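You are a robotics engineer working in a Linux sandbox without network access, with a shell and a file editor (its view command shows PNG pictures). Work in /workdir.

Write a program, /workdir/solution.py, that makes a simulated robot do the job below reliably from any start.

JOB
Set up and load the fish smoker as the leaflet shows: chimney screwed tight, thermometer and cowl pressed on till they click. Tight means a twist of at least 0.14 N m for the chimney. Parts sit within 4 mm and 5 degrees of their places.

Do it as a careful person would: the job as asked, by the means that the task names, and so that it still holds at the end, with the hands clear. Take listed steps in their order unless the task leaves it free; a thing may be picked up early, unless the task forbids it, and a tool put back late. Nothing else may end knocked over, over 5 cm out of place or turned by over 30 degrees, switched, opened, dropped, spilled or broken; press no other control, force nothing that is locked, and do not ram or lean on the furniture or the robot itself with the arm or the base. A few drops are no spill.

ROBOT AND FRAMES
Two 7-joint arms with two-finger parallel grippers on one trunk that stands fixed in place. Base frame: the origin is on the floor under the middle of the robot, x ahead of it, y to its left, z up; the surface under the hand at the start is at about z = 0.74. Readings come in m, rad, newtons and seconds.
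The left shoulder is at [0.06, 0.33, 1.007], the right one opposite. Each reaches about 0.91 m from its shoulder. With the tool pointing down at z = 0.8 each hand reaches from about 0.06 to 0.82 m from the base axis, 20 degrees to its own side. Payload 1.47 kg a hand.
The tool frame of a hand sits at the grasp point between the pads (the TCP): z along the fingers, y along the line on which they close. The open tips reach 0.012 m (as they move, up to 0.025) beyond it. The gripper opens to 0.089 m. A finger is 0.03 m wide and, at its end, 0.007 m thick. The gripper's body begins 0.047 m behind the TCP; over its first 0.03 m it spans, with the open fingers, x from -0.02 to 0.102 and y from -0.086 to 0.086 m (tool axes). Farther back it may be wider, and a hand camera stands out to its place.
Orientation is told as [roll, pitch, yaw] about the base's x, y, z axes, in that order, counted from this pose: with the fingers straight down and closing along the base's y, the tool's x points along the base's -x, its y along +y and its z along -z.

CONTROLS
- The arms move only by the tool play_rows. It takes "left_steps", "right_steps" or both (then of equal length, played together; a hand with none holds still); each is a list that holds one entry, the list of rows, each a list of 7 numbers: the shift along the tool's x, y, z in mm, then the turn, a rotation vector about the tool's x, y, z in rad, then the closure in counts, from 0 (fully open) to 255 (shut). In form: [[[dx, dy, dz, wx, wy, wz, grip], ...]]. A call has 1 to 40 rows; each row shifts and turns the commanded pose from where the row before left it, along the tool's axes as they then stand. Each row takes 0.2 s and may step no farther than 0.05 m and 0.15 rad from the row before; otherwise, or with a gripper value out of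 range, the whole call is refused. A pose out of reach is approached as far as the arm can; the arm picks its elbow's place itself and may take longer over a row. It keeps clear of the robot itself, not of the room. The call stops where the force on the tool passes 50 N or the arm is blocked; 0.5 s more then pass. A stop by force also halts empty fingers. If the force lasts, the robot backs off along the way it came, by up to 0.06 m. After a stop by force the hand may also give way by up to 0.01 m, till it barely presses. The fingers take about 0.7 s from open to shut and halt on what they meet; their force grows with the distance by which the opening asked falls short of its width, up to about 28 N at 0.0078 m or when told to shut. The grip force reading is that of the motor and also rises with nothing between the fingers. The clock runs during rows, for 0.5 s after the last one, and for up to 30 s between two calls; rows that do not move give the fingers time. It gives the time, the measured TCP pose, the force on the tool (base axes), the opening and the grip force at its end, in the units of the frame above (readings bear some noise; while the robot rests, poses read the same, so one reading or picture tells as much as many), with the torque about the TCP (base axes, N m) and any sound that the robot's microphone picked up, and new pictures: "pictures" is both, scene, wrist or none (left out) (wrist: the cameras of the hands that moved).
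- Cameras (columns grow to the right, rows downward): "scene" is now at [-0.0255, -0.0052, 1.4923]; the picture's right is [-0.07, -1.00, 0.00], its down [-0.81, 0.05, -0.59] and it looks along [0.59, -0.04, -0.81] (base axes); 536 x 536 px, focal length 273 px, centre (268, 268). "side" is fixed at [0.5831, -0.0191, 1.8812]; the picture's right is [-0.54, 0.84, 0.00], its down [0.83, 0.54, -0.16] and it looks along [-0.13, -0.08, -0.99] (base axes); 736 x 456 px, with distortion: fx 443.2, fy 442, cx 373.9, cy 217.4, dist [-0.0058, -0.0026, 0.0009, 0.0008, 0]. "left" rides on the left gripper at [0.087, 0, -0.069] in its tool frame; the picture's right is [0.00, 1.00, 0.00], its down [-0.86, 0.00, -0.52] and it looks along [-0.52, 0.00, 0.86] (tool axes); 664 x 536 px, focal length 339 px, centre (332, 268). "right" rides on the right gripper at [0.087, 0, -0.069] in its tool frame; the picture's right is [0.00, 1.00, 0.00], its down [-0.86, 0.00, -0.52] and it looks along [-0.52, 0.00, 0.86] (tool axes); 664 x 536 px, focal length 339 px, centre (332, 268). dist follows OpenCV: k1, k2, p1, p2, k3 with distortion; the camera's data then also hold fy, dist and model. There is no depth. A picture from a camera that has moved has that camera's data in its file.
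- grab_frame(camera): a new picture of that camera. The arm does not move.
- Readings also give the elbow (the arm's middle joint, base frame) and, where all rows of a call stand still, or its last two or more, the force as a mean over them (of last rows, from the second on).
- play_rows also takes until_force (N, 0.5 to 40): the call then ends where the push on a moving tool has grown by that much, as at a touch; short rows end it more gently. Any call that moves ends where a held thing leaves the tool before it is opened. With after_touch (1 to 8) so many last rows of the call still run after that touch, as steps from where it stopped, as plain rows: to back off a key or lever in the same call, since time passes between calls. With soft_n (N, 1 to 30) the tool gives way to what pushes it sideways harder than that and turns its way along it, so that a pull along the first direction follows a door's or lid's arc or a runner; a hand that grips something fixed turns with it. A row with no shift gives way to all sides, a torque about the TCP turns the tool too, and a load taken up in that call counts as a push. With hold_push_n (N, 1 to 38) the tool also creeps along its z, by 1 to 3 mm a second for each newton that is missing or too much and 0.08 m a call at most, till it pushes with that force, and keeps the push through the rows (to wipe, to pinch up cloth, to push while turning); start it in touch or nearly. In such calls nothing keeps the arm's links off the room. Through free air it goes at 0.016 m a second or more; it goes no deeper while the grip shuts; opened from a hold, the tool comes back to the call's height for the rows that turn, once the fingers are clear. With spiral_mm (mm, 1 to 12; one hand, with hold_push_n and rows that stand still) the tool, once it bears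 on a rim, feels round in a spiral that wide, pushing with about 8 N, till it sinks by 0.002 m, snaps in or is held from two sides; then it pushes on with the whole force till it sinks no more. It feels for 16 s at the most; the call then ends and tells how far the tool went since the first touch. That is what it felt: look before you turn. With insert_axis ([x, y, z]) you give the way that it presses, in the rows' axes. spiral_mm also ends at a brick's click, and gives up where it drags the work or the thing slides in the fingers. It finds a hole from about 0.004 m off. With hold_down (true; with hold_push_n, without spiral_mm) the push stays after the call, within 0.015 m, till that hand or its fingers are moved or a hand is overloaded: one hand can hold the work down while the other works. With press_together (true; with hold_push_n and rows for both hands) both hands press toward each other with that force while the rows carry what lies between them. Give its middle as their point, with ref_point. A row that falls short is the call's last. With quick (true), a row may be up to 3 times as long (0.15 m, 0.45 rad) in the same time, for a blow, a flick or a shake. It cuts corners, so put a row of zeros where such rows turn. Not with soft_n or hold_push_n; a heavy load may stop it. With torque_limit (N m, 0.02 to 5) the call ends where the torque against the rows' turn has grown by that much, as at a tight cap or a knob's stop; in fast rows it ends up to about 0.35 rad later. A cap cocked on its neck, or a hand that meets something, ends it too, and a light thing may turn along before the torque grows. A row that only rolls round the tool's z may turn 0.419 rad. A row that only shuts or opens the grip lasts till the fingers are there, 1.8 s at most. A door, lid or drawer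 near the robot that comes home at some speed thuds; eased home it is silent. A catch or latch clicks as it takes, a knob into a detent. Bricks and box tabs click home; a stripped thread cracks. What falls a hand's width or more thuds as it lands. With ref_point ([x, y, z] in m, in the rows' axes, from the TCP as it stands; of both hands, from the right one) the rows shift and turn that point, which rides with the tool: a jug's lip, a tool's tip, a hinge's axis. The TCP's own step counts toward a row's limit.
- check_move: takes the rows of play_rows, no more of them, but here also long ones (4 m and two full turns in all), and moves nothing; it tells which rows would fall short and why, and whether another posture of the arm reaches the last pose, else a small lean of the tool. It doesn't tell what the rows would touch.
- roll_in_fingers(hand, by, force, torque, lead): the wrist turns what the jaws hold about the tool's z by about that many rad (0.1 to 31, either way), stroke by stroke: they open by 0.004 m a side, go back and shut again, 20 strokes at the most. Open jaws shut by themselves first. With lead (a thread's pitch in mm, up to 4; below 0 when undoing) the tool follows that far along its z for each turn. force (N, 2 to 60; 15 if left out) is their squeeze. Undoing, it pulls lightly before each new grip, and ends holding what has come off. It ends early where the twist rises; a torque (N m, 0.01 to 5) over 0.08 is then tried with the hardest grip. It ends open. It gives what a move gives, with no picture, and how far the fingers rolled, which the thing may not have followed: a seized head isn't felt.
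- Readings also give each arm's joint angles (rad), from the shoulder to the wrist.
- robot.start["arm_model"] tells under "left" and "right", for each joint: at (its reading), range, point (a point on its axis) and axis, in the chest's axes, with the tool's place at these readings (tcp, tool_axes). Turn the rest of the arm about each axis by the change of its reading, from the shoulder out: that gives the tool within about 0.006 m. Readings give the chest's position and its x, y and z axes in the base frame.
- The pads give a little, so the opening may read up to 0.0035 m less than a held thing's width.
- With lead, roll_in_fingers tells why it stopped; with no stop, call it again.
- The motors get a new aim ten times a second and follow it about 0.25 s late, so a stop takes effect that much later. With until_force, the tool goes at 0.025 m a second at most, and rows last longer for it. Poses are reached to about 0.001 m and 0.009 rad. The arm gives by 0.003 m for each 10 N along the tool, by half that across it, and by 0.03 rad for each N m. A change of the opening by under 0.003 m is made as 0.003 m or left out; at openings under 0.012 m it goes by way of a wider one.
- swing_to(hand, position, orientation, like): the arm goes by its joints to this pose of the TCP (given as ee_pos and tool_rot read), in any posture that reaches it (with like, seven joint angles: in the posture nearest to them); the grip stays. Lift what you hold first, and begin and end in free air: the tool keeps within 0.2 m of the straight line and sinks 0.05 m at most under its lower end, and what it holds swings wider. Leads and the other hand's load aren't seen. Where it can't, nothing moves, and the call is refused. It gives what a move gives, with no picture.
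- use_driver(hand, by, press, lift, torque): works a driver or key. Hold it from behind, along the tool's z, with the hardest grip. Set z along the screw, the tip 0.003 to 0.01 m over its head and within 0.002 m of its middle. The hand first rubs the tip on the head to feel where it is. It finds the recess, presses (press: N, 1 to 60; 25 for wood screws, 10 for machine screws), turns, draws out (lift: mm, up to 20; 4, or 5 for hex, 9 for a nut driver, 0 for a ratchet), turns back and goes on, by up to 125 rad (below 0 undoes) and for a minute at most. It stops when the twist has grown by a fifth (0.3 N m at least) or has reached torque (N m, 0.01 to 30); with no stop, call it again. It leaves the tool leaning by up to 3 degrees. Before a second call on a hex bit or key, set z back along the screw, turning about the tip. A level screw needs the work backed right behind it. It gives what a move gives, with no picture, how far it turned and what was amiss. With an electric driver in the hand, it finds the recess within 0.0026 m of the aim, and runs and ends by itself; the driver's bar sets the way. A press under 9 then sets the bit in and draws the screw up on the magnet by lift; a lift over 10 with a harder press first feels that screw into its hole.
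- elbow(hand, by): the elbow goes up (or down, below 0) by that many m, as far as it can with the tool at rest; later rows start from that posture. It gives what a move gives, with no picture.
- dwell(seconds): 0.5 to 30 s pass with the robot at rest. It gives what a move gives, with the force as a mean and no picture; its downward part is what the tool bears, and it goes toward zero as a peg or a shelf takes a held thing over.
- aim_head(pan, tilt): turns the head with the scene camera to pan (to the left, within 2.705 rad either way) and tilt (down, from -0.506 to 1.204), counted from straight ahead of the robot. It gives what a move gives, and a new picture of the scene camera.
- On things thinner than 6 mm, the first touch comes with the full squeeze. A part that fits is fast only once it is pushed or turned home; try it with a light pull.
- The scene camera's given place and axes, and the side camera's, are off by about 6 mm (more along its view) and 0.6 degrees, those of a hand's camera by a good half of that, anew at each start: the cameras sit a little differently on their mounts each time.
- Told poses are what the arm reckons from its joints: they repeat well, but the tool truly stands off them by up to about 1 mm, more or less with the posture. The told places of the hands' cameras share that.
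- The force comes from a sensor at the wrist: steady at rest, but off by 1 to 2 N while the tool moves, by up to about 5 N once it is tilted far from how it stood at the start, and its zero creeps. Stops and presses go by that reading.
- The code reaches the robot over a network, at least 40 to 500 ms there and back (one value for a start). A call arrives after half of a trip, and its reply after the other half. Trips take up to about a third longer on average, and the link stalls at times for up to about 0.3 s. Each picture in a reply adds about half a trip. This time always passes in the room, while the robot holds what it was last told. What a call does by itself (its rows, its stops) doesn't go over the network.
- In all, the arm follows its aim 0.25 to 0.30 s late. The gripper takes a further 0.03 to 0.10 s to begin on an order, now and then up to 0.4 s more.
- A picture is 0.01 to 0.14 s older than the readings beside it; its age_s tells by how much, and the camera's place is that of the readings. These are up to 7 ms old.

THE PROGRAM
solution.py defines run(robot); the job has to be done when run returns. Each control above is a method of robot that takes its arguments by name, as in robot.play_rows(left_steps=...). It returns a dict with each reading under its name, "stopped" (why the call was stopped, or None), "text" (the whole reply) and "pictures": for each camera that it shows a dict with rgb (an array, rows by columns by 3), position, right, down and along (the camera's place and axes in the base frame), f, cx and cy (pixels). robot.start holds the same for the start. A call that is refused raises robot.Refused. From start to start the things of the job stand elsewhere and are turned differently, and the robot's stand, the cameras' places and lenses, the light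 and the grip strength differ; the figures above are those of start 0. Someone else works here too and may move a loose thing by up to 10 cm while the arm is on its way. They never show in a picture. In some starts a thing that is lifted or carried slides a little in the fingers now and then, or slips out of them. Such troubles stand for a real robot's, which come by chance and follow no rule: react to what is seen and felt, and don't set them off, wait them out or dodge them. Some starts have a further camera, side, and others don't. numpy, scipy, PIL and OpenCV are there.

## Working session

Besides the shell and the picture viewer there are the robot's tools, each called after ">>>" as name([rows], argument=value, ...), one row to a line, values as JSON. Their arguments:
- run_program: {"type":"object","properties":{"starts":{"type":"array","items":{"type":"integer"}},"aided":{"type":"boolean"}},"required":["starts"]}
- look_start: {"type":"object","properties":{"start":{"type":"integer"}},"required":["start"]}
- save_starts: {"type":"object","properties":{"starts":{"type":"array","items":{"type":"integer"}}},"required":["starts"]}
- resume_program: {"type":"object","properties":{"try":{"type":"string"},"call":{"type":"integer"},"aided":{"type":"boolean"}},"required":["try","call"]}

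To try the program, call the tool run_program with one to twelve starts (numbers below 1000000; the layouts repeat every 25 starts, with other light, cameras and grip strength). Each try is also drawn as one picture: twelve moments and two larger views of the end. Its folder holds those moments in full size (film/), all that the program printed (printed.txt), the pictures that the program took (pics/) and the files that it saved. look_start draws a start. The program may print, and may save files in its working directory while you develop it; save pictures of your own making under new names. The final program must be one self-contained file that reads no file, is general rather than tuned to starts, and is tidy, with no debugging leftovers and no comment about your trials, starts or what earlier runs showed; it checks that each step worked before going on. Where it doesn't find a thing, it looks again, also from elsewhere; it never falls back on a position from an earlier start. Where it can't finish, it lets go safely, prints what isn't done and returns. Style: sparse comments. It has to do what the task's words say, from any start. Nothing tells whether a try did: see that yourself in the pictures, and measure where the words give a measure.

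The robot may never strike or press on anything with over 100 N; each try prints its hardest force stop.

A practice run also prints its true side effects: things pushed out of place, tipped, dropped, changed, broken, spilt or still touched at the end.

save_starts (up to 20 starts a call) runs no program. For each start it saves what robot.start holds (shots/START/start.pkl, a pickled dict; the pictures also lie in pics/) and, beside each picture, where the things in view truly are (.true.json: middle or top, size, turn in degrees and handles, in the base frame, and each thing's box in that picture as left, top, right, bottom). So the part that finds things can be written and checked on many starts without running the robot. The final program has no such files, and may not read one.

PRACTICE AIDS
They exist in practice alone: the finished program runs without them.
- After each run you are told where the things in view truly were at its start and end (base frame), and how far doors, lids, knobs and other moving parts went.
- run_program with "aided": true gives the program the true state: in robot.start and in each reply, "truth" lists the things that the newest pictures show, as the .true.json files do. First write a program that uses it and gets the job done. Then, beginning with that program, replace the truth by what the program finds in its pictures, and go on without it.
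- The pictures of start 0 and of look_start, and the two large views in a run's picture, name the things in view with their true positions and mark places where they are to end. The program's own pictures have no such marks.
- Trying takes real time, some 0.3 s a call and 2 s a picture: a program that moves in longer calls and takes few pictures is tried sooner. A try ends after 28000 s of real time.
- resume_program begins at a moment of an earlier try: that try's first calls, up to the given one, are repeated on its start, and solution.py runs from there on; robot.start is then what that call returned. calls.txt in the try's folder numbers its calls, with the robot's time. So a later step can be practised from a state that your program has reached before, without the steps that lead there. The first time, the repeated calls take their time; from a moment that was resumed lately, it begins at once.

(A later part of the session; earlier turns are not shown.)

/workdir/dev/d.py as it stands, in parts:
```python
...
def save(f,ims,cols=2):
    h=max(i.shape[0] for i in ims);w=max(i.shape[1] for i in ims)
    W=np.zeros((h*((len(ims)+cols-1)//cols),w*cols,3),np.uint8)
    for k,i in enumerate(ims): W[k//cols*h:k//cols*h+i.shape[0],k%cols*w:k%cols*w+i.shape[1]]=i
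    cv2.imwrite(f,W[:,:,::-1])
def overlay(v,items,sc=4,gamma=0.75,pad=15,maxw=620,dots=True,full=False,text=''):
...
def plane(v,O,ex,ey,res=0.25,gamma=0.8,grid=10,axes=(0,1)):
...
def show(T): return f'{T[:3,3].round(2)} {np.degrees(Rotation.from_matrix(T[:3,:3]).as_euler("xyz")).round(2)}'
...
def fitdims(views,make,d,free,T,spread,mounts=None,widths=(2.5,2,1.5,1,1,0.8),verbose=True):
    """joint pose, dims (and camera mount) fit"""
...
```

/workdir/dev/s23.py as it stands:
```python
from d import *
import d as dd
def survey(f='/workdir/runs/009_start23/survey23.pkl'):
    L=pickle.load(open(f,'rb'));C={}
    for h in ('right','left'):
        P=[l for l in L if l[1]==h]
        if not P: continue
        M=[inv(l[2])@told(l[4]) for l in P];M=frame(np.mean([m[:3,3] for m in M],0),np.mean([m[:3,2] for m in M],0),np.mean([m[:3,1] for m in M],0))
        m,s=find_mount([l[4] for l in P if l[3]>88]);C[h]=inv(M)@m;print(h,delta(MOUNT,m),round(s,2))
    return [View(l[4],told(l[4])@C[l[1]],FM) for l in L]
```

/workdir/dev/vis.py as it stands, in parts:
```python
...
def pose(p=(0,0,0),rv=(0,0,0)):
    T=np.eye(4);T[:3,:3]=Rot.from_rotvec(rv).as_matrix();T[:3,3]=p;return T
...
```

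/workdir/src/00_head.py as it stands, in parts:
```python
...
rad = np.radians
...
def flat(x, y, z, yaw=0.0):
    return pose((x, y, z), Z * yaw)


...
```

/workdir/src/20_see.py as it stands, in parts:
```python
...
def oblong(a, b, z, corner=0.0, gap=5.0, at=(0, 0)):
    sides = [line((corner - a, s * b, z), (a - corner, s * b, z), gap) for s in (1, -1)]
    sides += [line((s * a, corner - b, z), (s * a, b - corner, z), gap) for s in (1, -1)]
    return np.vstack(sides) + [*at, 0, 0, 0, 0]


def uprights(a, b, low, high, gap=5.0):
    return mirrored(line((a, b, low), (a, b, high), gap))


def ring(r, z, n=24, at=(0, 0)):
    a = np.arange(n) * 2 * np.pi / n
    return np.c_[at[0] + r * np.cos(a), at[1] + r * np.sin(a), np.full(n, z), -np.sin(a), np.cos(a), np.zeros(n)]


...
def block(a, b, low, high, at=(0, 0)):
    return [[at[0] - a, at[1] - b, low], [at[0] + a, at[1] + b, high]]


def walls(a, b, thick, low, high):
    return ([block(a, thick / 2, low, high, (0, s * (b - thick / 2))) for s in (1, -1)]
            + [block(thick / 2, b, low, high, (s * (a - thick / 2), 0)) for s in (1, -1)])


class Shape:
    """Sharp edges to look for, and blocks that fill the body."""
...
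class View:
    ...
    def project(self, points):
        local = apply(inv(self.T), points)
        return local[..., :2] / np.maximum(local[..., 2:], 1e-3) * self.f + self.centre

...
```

View /workdir/pics/a.png

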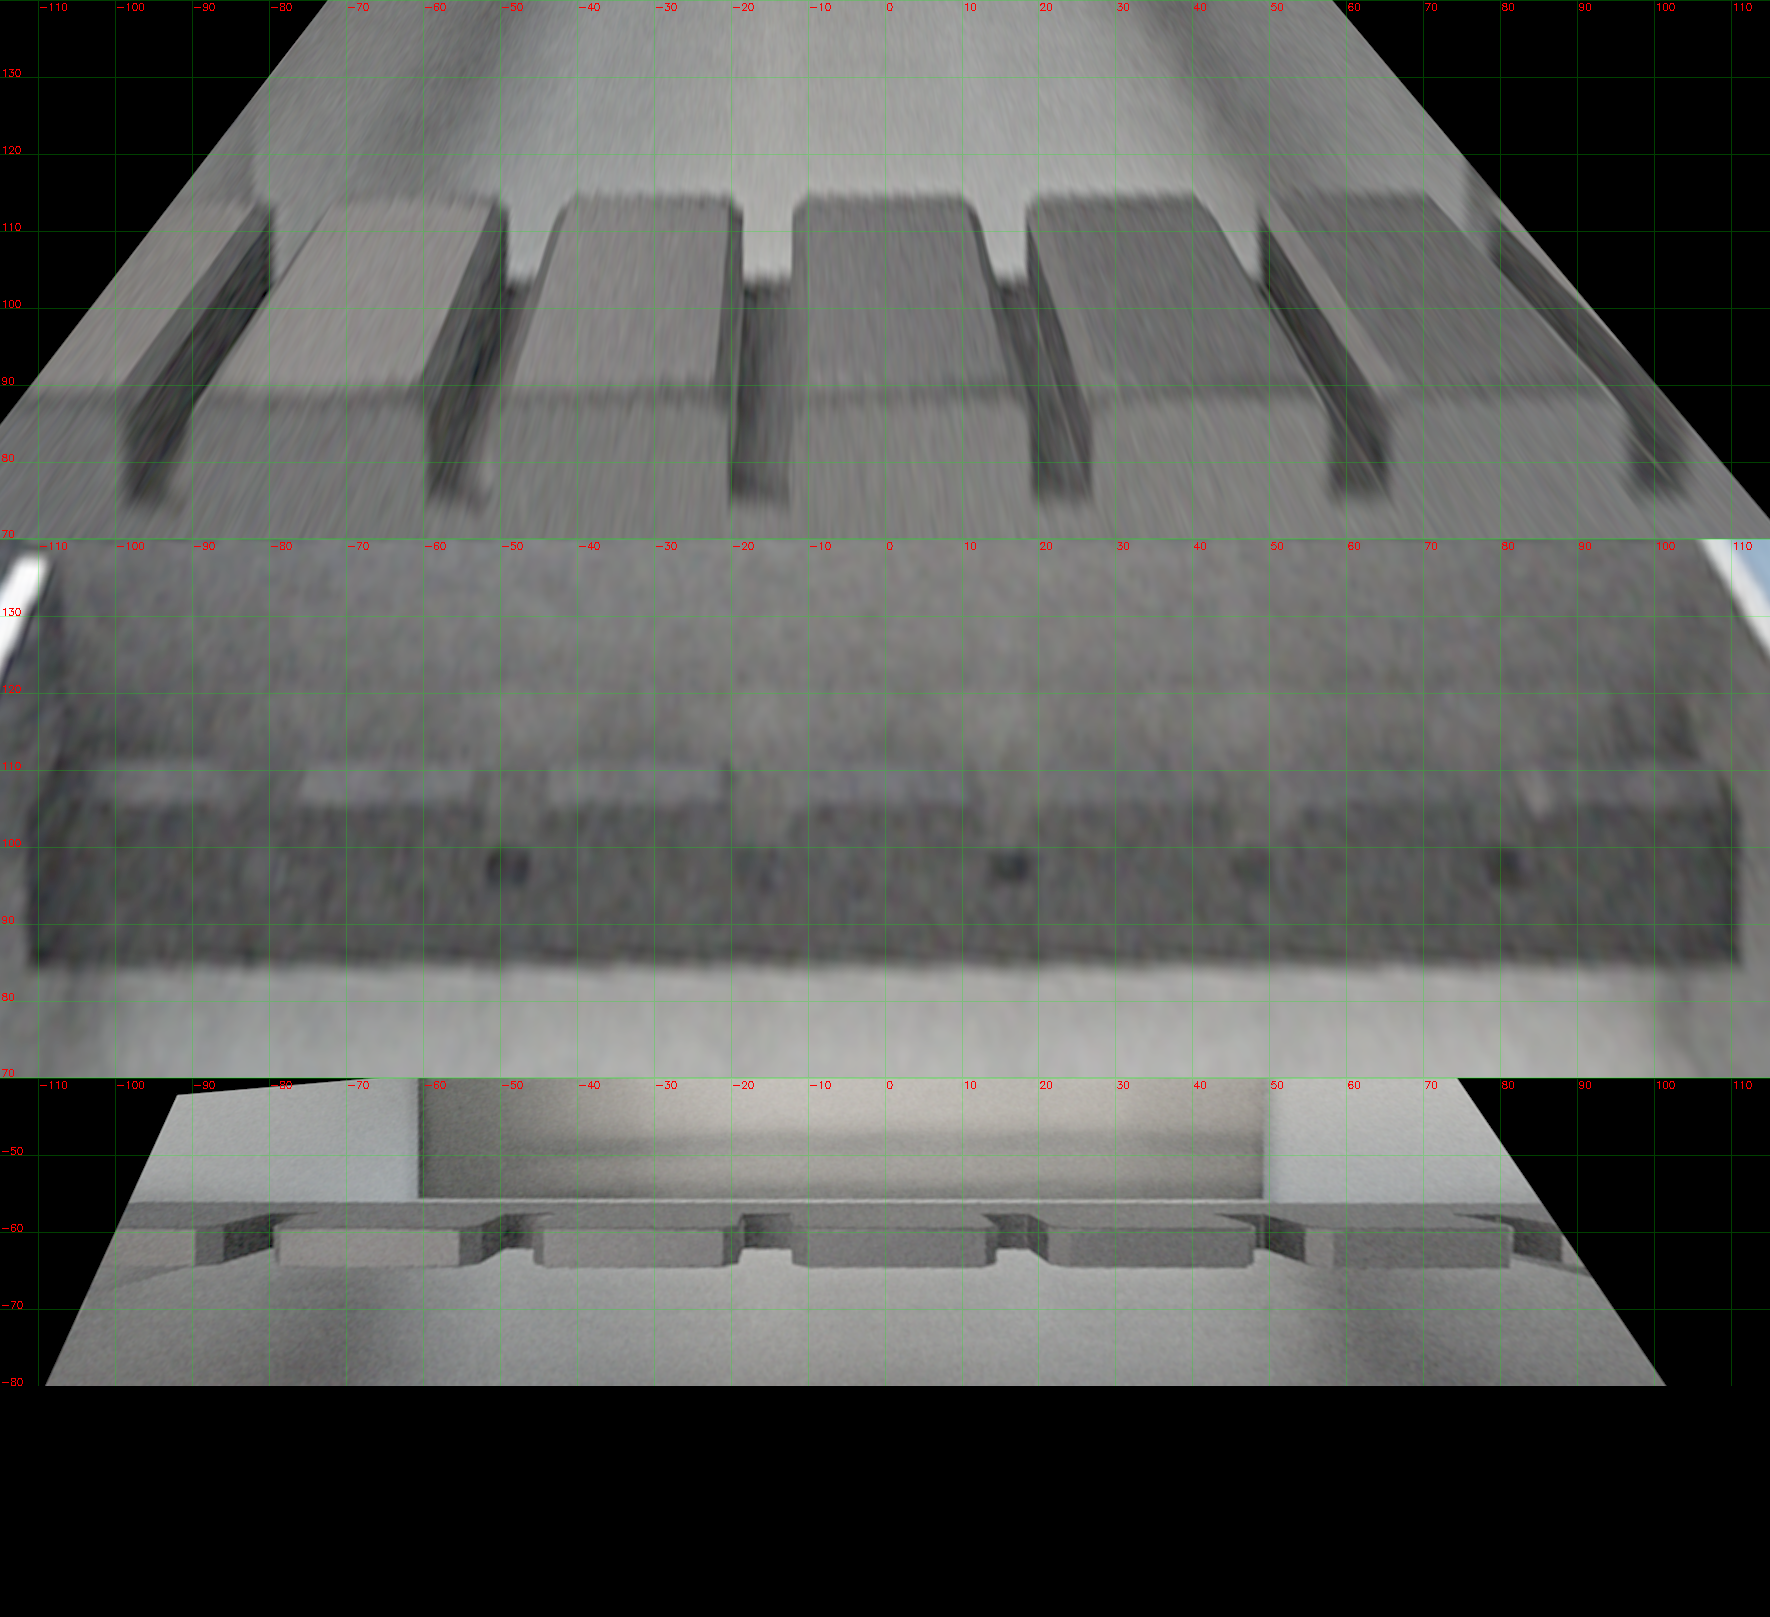

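```bash
cd /workdir && python3 - <<'E'
import sys;sys.path.insert(0,'/workdir/dev')
from s23 import *
V=survey()
R=flat(544.5,106,863,rad(-86));S=flat(539,188,863,rad(-86))
# rod frame: y along rod, origin at the top of the tab
ims=[plane(V[32],R,(-75,75),(-110,10),0.17,axes=(1,2)),plane(V[30],flat(531,311,863,rad(-86)),(-75,75),(-110,10),0.17,axes=(1,2)),
 plane(V[27],R@pose((0,0,-22)),(-100,50),(-75,75),0.17),plane(V[28],R@pose((0,62,0)),(-100,50),(-110,10),0.17,axes=(0,2))]
save('/workdir/pics/a.png',ims,2)
E
```

```text
right [-0.87  1.02 -1.06  0.03 -0.19  0.2 ] 0.85
left [ 1.85  0.29 -5.2  -0.25  0.29  0.27] 0.88
```

View /workdir/pics/a.png

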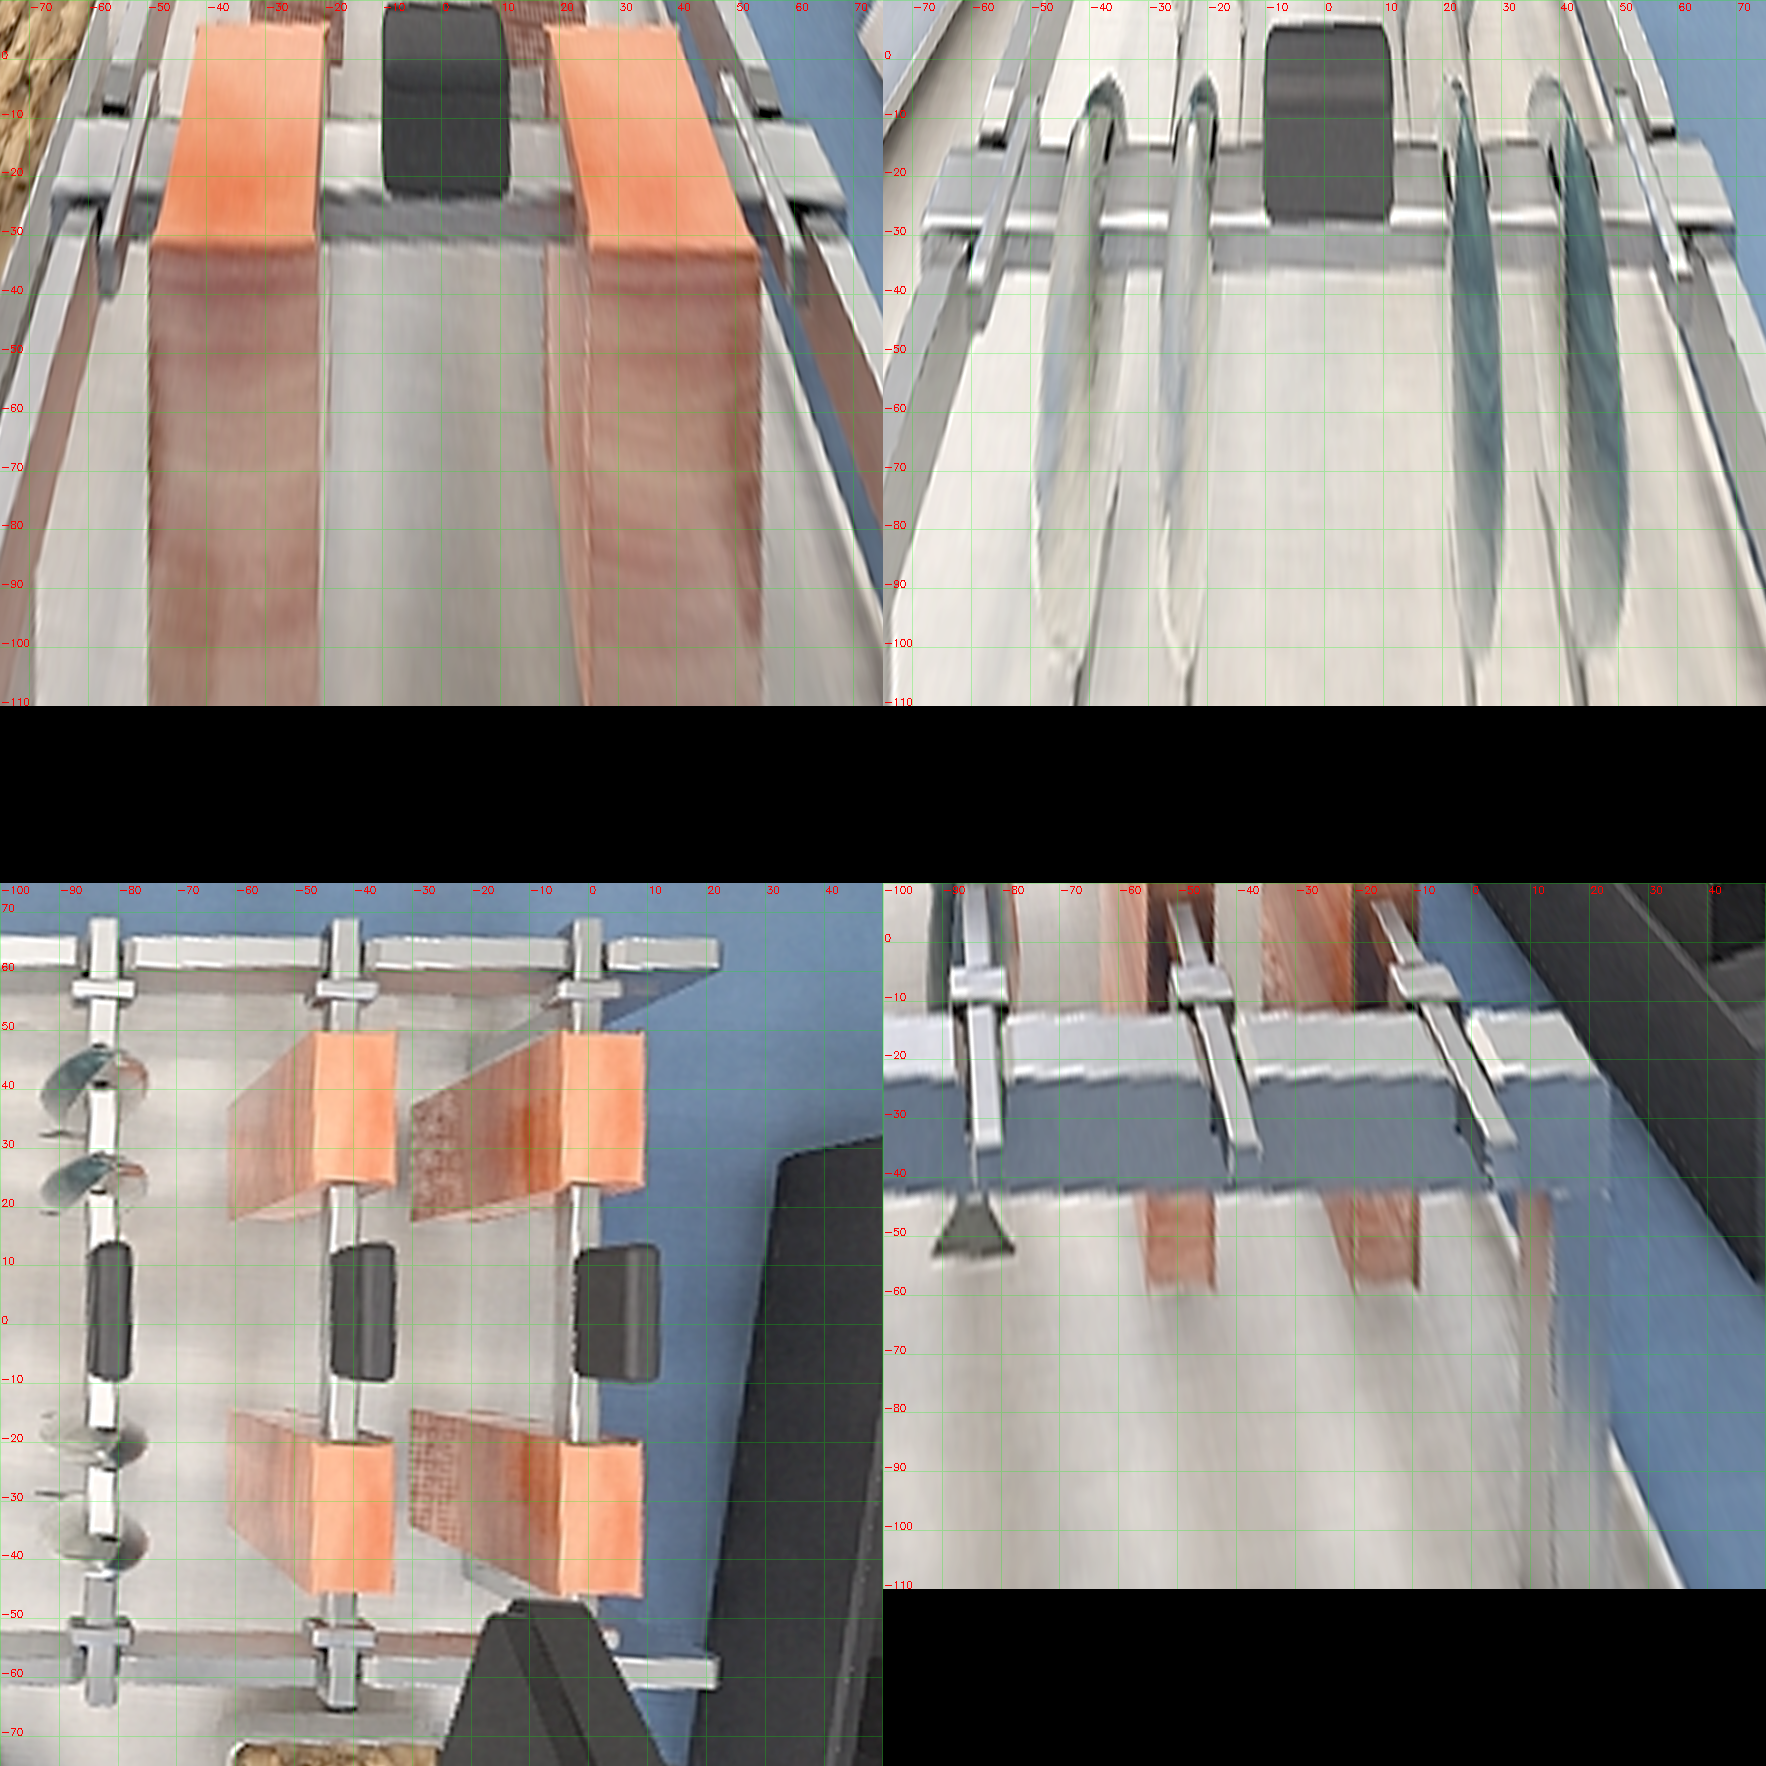

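```bash
cd /workdir && cat >> dev/s23.py <<'E'
def cage(a,b,lo,hi,at=(0,0),gap=3,c=0.0):
    return np.vstack([oblong(a,b,hi,c,gap),oblong(a,b,lo,c,gap),uprights(a,b,lo+c,hi-c,gap)])+[*at,0,0,0,0]
E
python3 - <<'E'
import sys;sys.path.insert(0,'/workdir/dev')
from s23 import *
V=survey();vs=V[27:35]
def rod(r=2.5,L=67,ta=3,tb=11,th=23,ca=5,cb=1.5,cy=55,ch=5,sa=7,sb=13,sy=35,sh=4.5,sl=-75,salmon=1):
    B=[(r,L,-r,r,(0,0)),(ta,tb,r,th,(0,0))]+[(ca,cb,-ch,ch,(0,s*cy)) for s in (1,-1)]
    if salmon: B+=[(sa,sb,sl,sh,(0,s*sy)) for s in (1,-1)]
    return Shape([cage(*b,gap=2.5) for b in B],[block(*b) for b in B]+[block(30,2.5,-18,4,(0,s*61)) for s in (1,-1)])
D=dict(r=2.5,L=67,ta=3,tb=11,th=23,ca=5,cb=1.5,cy=55,ch=5,sa=7,sb=13,sy=35,sh=4.5,sl=-75)
ims=[]
for p in ((546,106),(543,147)):
    T,s=fit(vs,rod(**D),flat(*p,840,rad(-86)),[3,3,4,1,3,2]);print(s)
    T,d,_=fitdims(vs,rod,D,list(D),T,[3,3,3,2,3,2],widths=(1.5,1.2,1,1,1))
ims+=[overlay(v,[(rod(**d),T)]) for v in (V[27],V[32],V[31])]
for p in ((540,188),(537.5,229),(534.5,270),(532,311)):
    T,s=fit(vs,rod(**{**d,'salmon':0}),flat(*p,T[2,3],rad(-86)),[3,3,4,1,3,2]);print(show(T),s)
P=flat(349,225,752,rad(21))
ims+=[plane(V[i],P@pose((0,0,7)),(-85,85),(-60,60),0.28) for i in (35,36,39)]
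Q=flat(418,121,767,rad(-86))
ims+=[plane(V[i],Q,(-40,40),(-40,40),0.16) for i in (35,37,44)]
save('/workdir/pics/a.png',ims,3)
E
```

```text
right [-0.87  1.02 -1.06  0.03 -0.19  0.2 ] 0.85
left [ 1.85  0.29 -5.2  -0.25  0.29  0.27] 0.88
0.40720551996581833
[545.13 107.29 842.52] [  0.32  -0.05 -86.07] score 0.501 med 0.53 {'r': 1.92, 'L': 66.63, 'ta': 2.85, 'tb': 10.53, 'th': 22.79, 'ca': 5.11, 'cb': 1.11, 'cy': 55.18, 'ch': 4.94, 'sa': 6.86, 'sb': 12.78, 'sy': 34.03, 'sh': 5.05, 'sl': -75.41}
0.4001333183564766
[542.43 148.01 841.7 ] [  0.3    0.07 -86.01] score 0.516 med 0.57 {'r': 1.7, 'L': 66.52, 'ta': 2.42, 'tb': 10.56, 'th': 23.69, 'ca': 4.48, 'cb': 1.29, 'cy': 54.88, 'ch': 5.76, 'sa': 6.82, 'sb': 12.92, 'sy': 33.93, 'sh': 5.87, 'sl': -75.47}
[539.77 188.49 840.51] [  0.22  -3.23 -86.24] 0.41710487027280796
[536.96 229.32 840.56] [  0.27  -0.03 -86.12] 0.43360820309837655
[534.31 270.2  840.63] [  0.     1.11 -86.07] 0.42588722214023156
[531.64 311.19 839.75] [ -0.2    1.22 -85.75] 0.40668724246315524
```

View /workdir/pics/a.png

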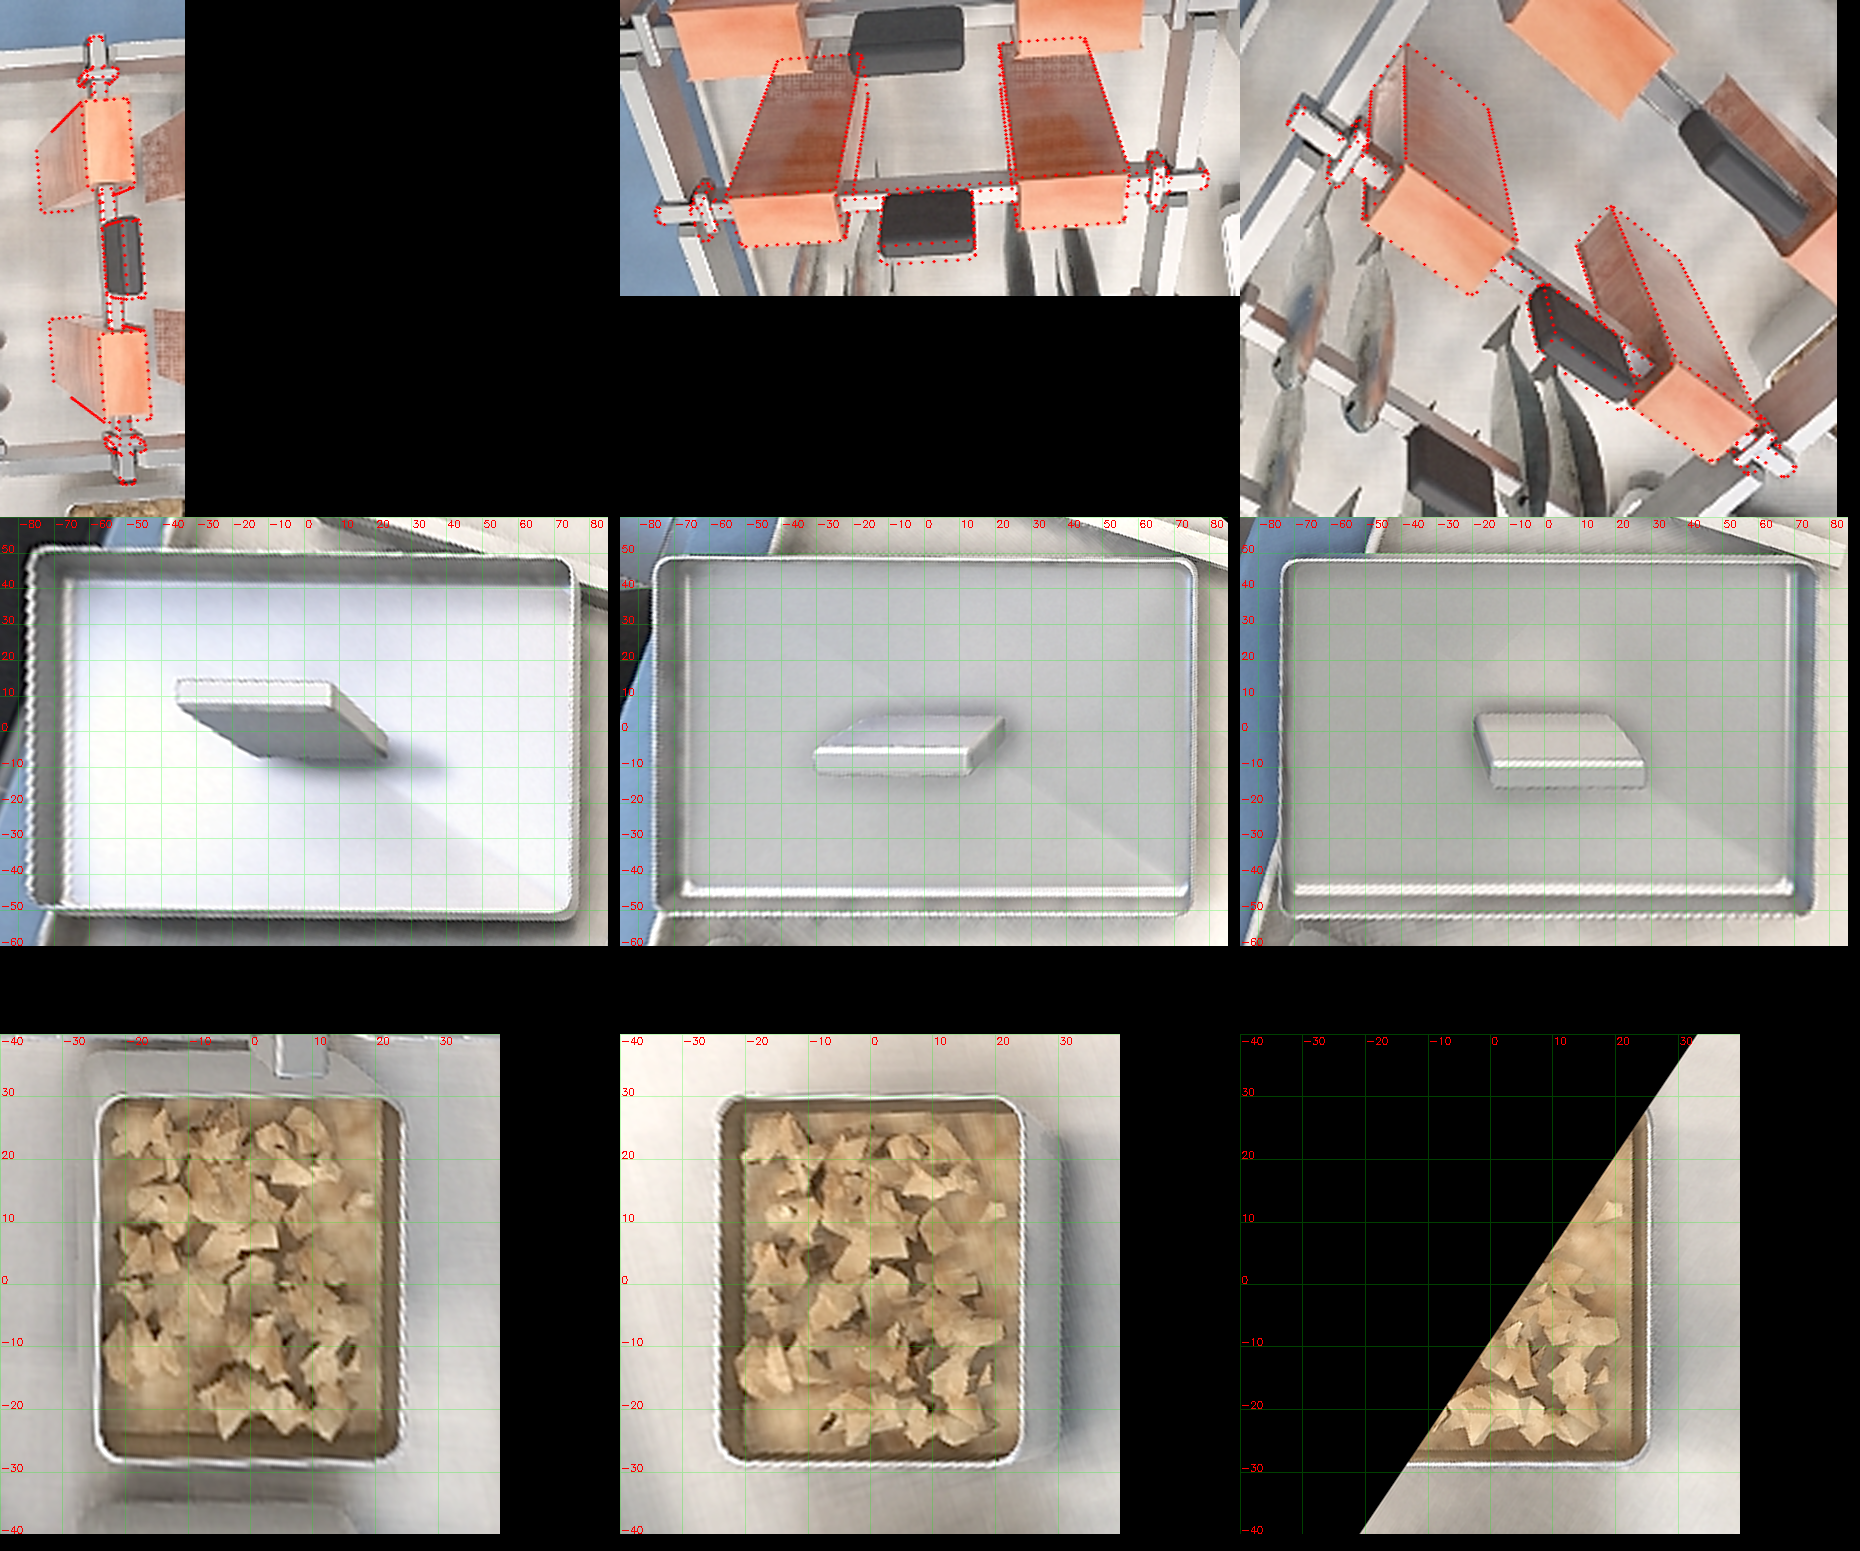

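```bash
cd /workdir && python3 - <<'E'
import sys;sys.path.insert(0,'/workdir/dev')
from s23 import *
V=survey()
def plate(a=75,b=50,h=9,t=1.2,fa=20,fb=3,fh=26,f0=2):
    return Shape([oblong(a,b,h,4),oblong(a-t,b-t,h,4),oblong(a-t-.5,b-t-.5,f0,4),oblong(a,b,0.5,4),cage(fa,fb,f0,fh,gap=2.5,c=1)],walls(a,b,t,0,h)+[block(a,b,0,f0),block(fa,fb,0,fh)])
D=dict(a=75,b=50,h=9,t=1.2,fa=20,fb=3,fh=26,f0=2);vs=V[35:40]
T,s=fit(vs,plate(**D),flat(349,225,752,rad(21)),[3,3,3,2,2,2]);print(s)
T,d,_=fitdims(vs,plate,D,list(D),T,[3,3,3,2,2,2],widths=(1.5,1.2,1,1,1))
ims=[overlay(v,[(plate(**d),T)]) for v in vs[:3]]
def pan(a=25,b=30,h=22,t=1.2): return Shape([oblong(a,b,h,4,3),oblong(a-t,b-t,h,4,3),oblong(a,b,.5,4,3)],walls(a,b,t,0,h)+[block(a,b,0,h-6)])
for p in ((418,121),(336,116)):
  T,s=fit(vs+V[40:42],pan(),flat(*p,744,rad(-86)),[3,3,0,0,0,2]);print(s)
  T,d,_=fitdims(vs+V[40:42],pan,dict(a=25,b=30,h=22,t=1.2),['a','b','h','t'],T,[3,3,0,0,0,2],widths=(1.5,1.2,1,1,1))
P=flat(365.5,-400.5,744,rad(-95.2))
ims+=[plane(V[i],P@pose((0,0,13)),(-125,125),(-85,85),0.4) for i in (10,11,12)]
ims+=[plane(V[10],P@pose((0,0,0)),(-50,50),(0,60),0.17,axes=(1,2)),plane(V[9],P,(-90,-40),(0,50),0.1,axes=(0,2)),plane(V[9],P,(40,90),(0,50),0.1,axes=(0,2))]
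save('/workdir/pics/a.png',ims,3)
E
```

```text
right [-0.87  1.02 -1.06  0.03 -0.19  0.2 ] 0.85
left [ 1.85  0.29 -5.2  -0.25  0.29  0.27] 0.88
0.6207504770608938
[349.93 224.41 752.99] [ 0.32  0.76 20.58] score 0.735 med 0.39 {'a': 74.64, 'b': 49.5, 'h': 7.41, 't': 0.54, 'fa': 19.78, 'fb': 2.85, 'fh': 24.42, 'f0': 0.17}
0.5631352775671358
[419.17 120.98 744.  ] [  0.     0.   -86.11] score 0.662 med 0.48 {'a': 24.67, 'b': 29.49, 'h': 22.11, 't': 0.49}
0.6040902172025435
[337.08 115.48 744.  ] [  0.     0.   -86.05] score 0.688 med 0.44 {'a': 24.63, 'b': 29.53, 'h': 21.87, 't': 0.78}
```

View /workdir/pics/a.png

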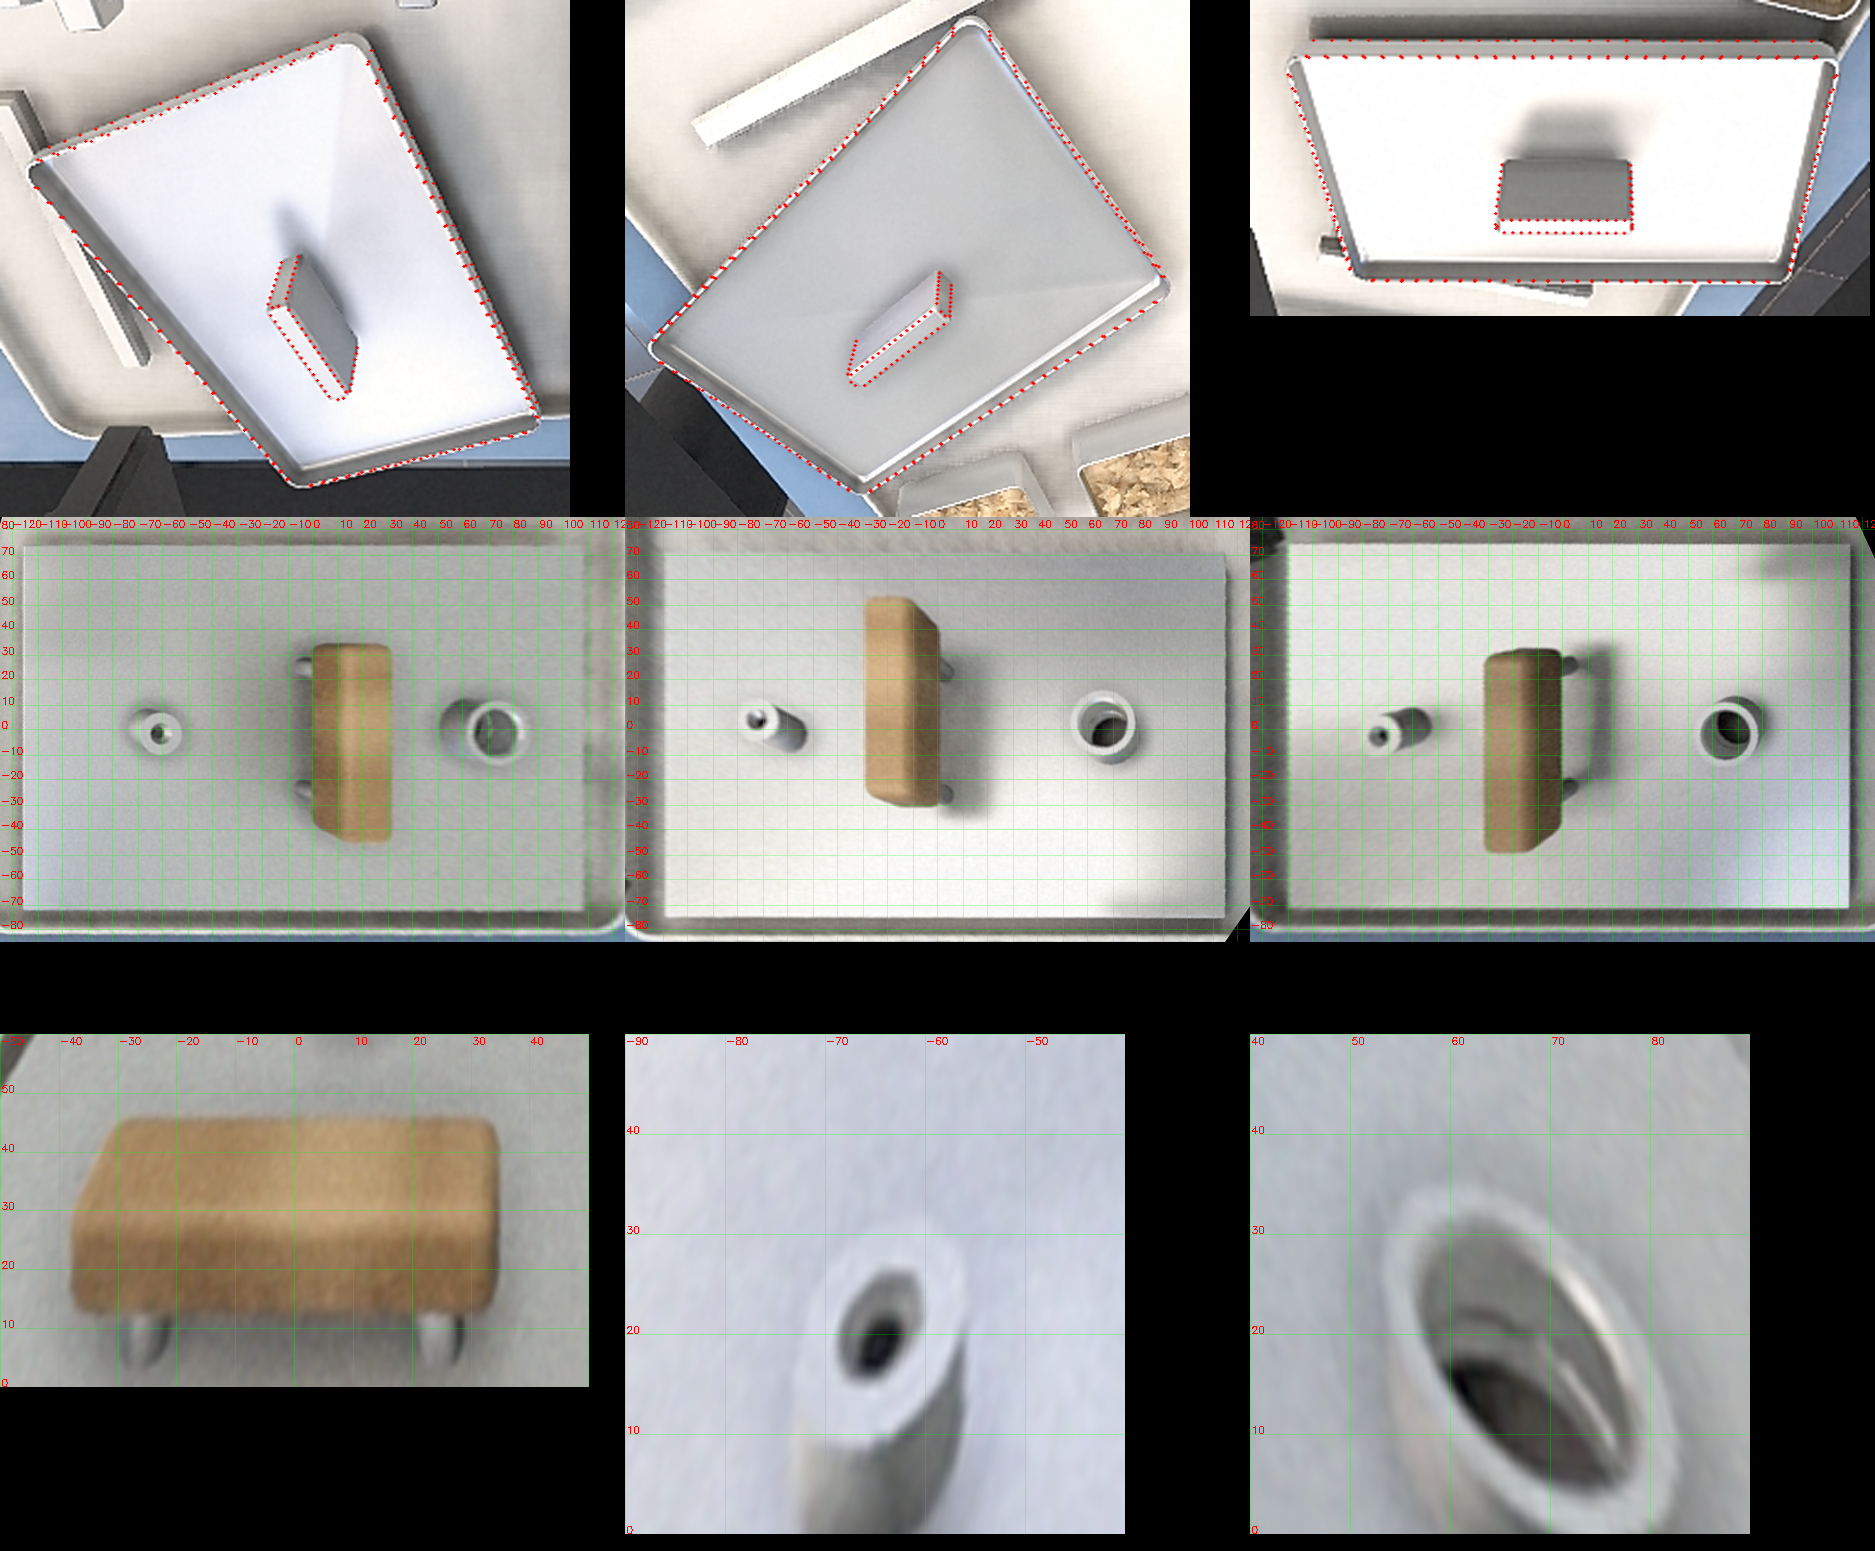

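```bash
cd /workdir && python3 - <<'E'
import sys;sys.path.insert(0,'/workdir/dev')
from s23 import *
V=survey()
def lid(a=115,b=75,h=8,ha=7.5,hb=34.5,h0=20,h1=39.5,px=-65,pr=8,pi=4,ph=21,cx=65,cr=13,ci=10.3,ch=19):
    return Shape([oblong(a,b,h),cage(ha,hb,h0,h1,gap=2.5,c=3),ring(pr,ph,20,(px,0)),ring(pi,ph,12,(px,0)),ring(cr,ch,28,(cx,0)),ring(ci,ch,28,(cx,0))],[block(a,b,0,h),block(ha,hb,h0,h1)])
import inspect
D={k:p.default for k,p in inspect.signature(lid).parameters.items()};vs=V[9:14]+[V[16],V[17]]
T=flat(365.7,-400.3,744,rad(-95.2))
T,d,_=fitdims(vs,lid,D,list(D),T,[3,3,0,0,0,2],widths=(3,2.5,2,1.5,1.2,1,1,1))
ims=[overlay(v,[(lid(**d),T)]) for v in vs[1:4]]
def crop(v,p,r=45,sc=None):
    u=v.project(np.array(p,float));k=r*v.f/norm(v.eye-p);s=300/k
    return (255*(cv2.warpAffine(v.rgb,np.array([[s,0,300-s*u[0]],[0,s,300-s*u[1]]]),(600,600),flags=cv2.INTER_CUBIC)/255.)**0.6).astype(np.uint8)
ims+=[crop(V[i],(286,6,764),38) for i in (40,43,44)]+[crop(V[42],(395,40,762),35),crop(V[19],(303,-162,766),33),crop(V[20],(303,-162,766),33)]
save('/workdir/pics/a.png',ims,3)
E
```

```text
right [-0.87  1.02 -1.06  0.03 -0.19  0.2 ] 0.85
left [ 1.85  0.29 -5.2  -0.25  0.29  0.27] 0.88
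[ 365.55 -399.94  744.  ] [ -0.     0.   -95.27] score 0.609 med 0.34 {'a': 114.82, 'b': 74.8, 'h': 8.56, 'ha': 8.76, 'hb': 34.54, 'h0': 24.65, 'h1': 37.27, 'px': -63.81, 'pr': 7.93, 'pi': 3.81, 'ph': 20.91, 'cx': 65.76, 'cr': 10.67, 'ci': 10.49, 'ch': 17.84}
```

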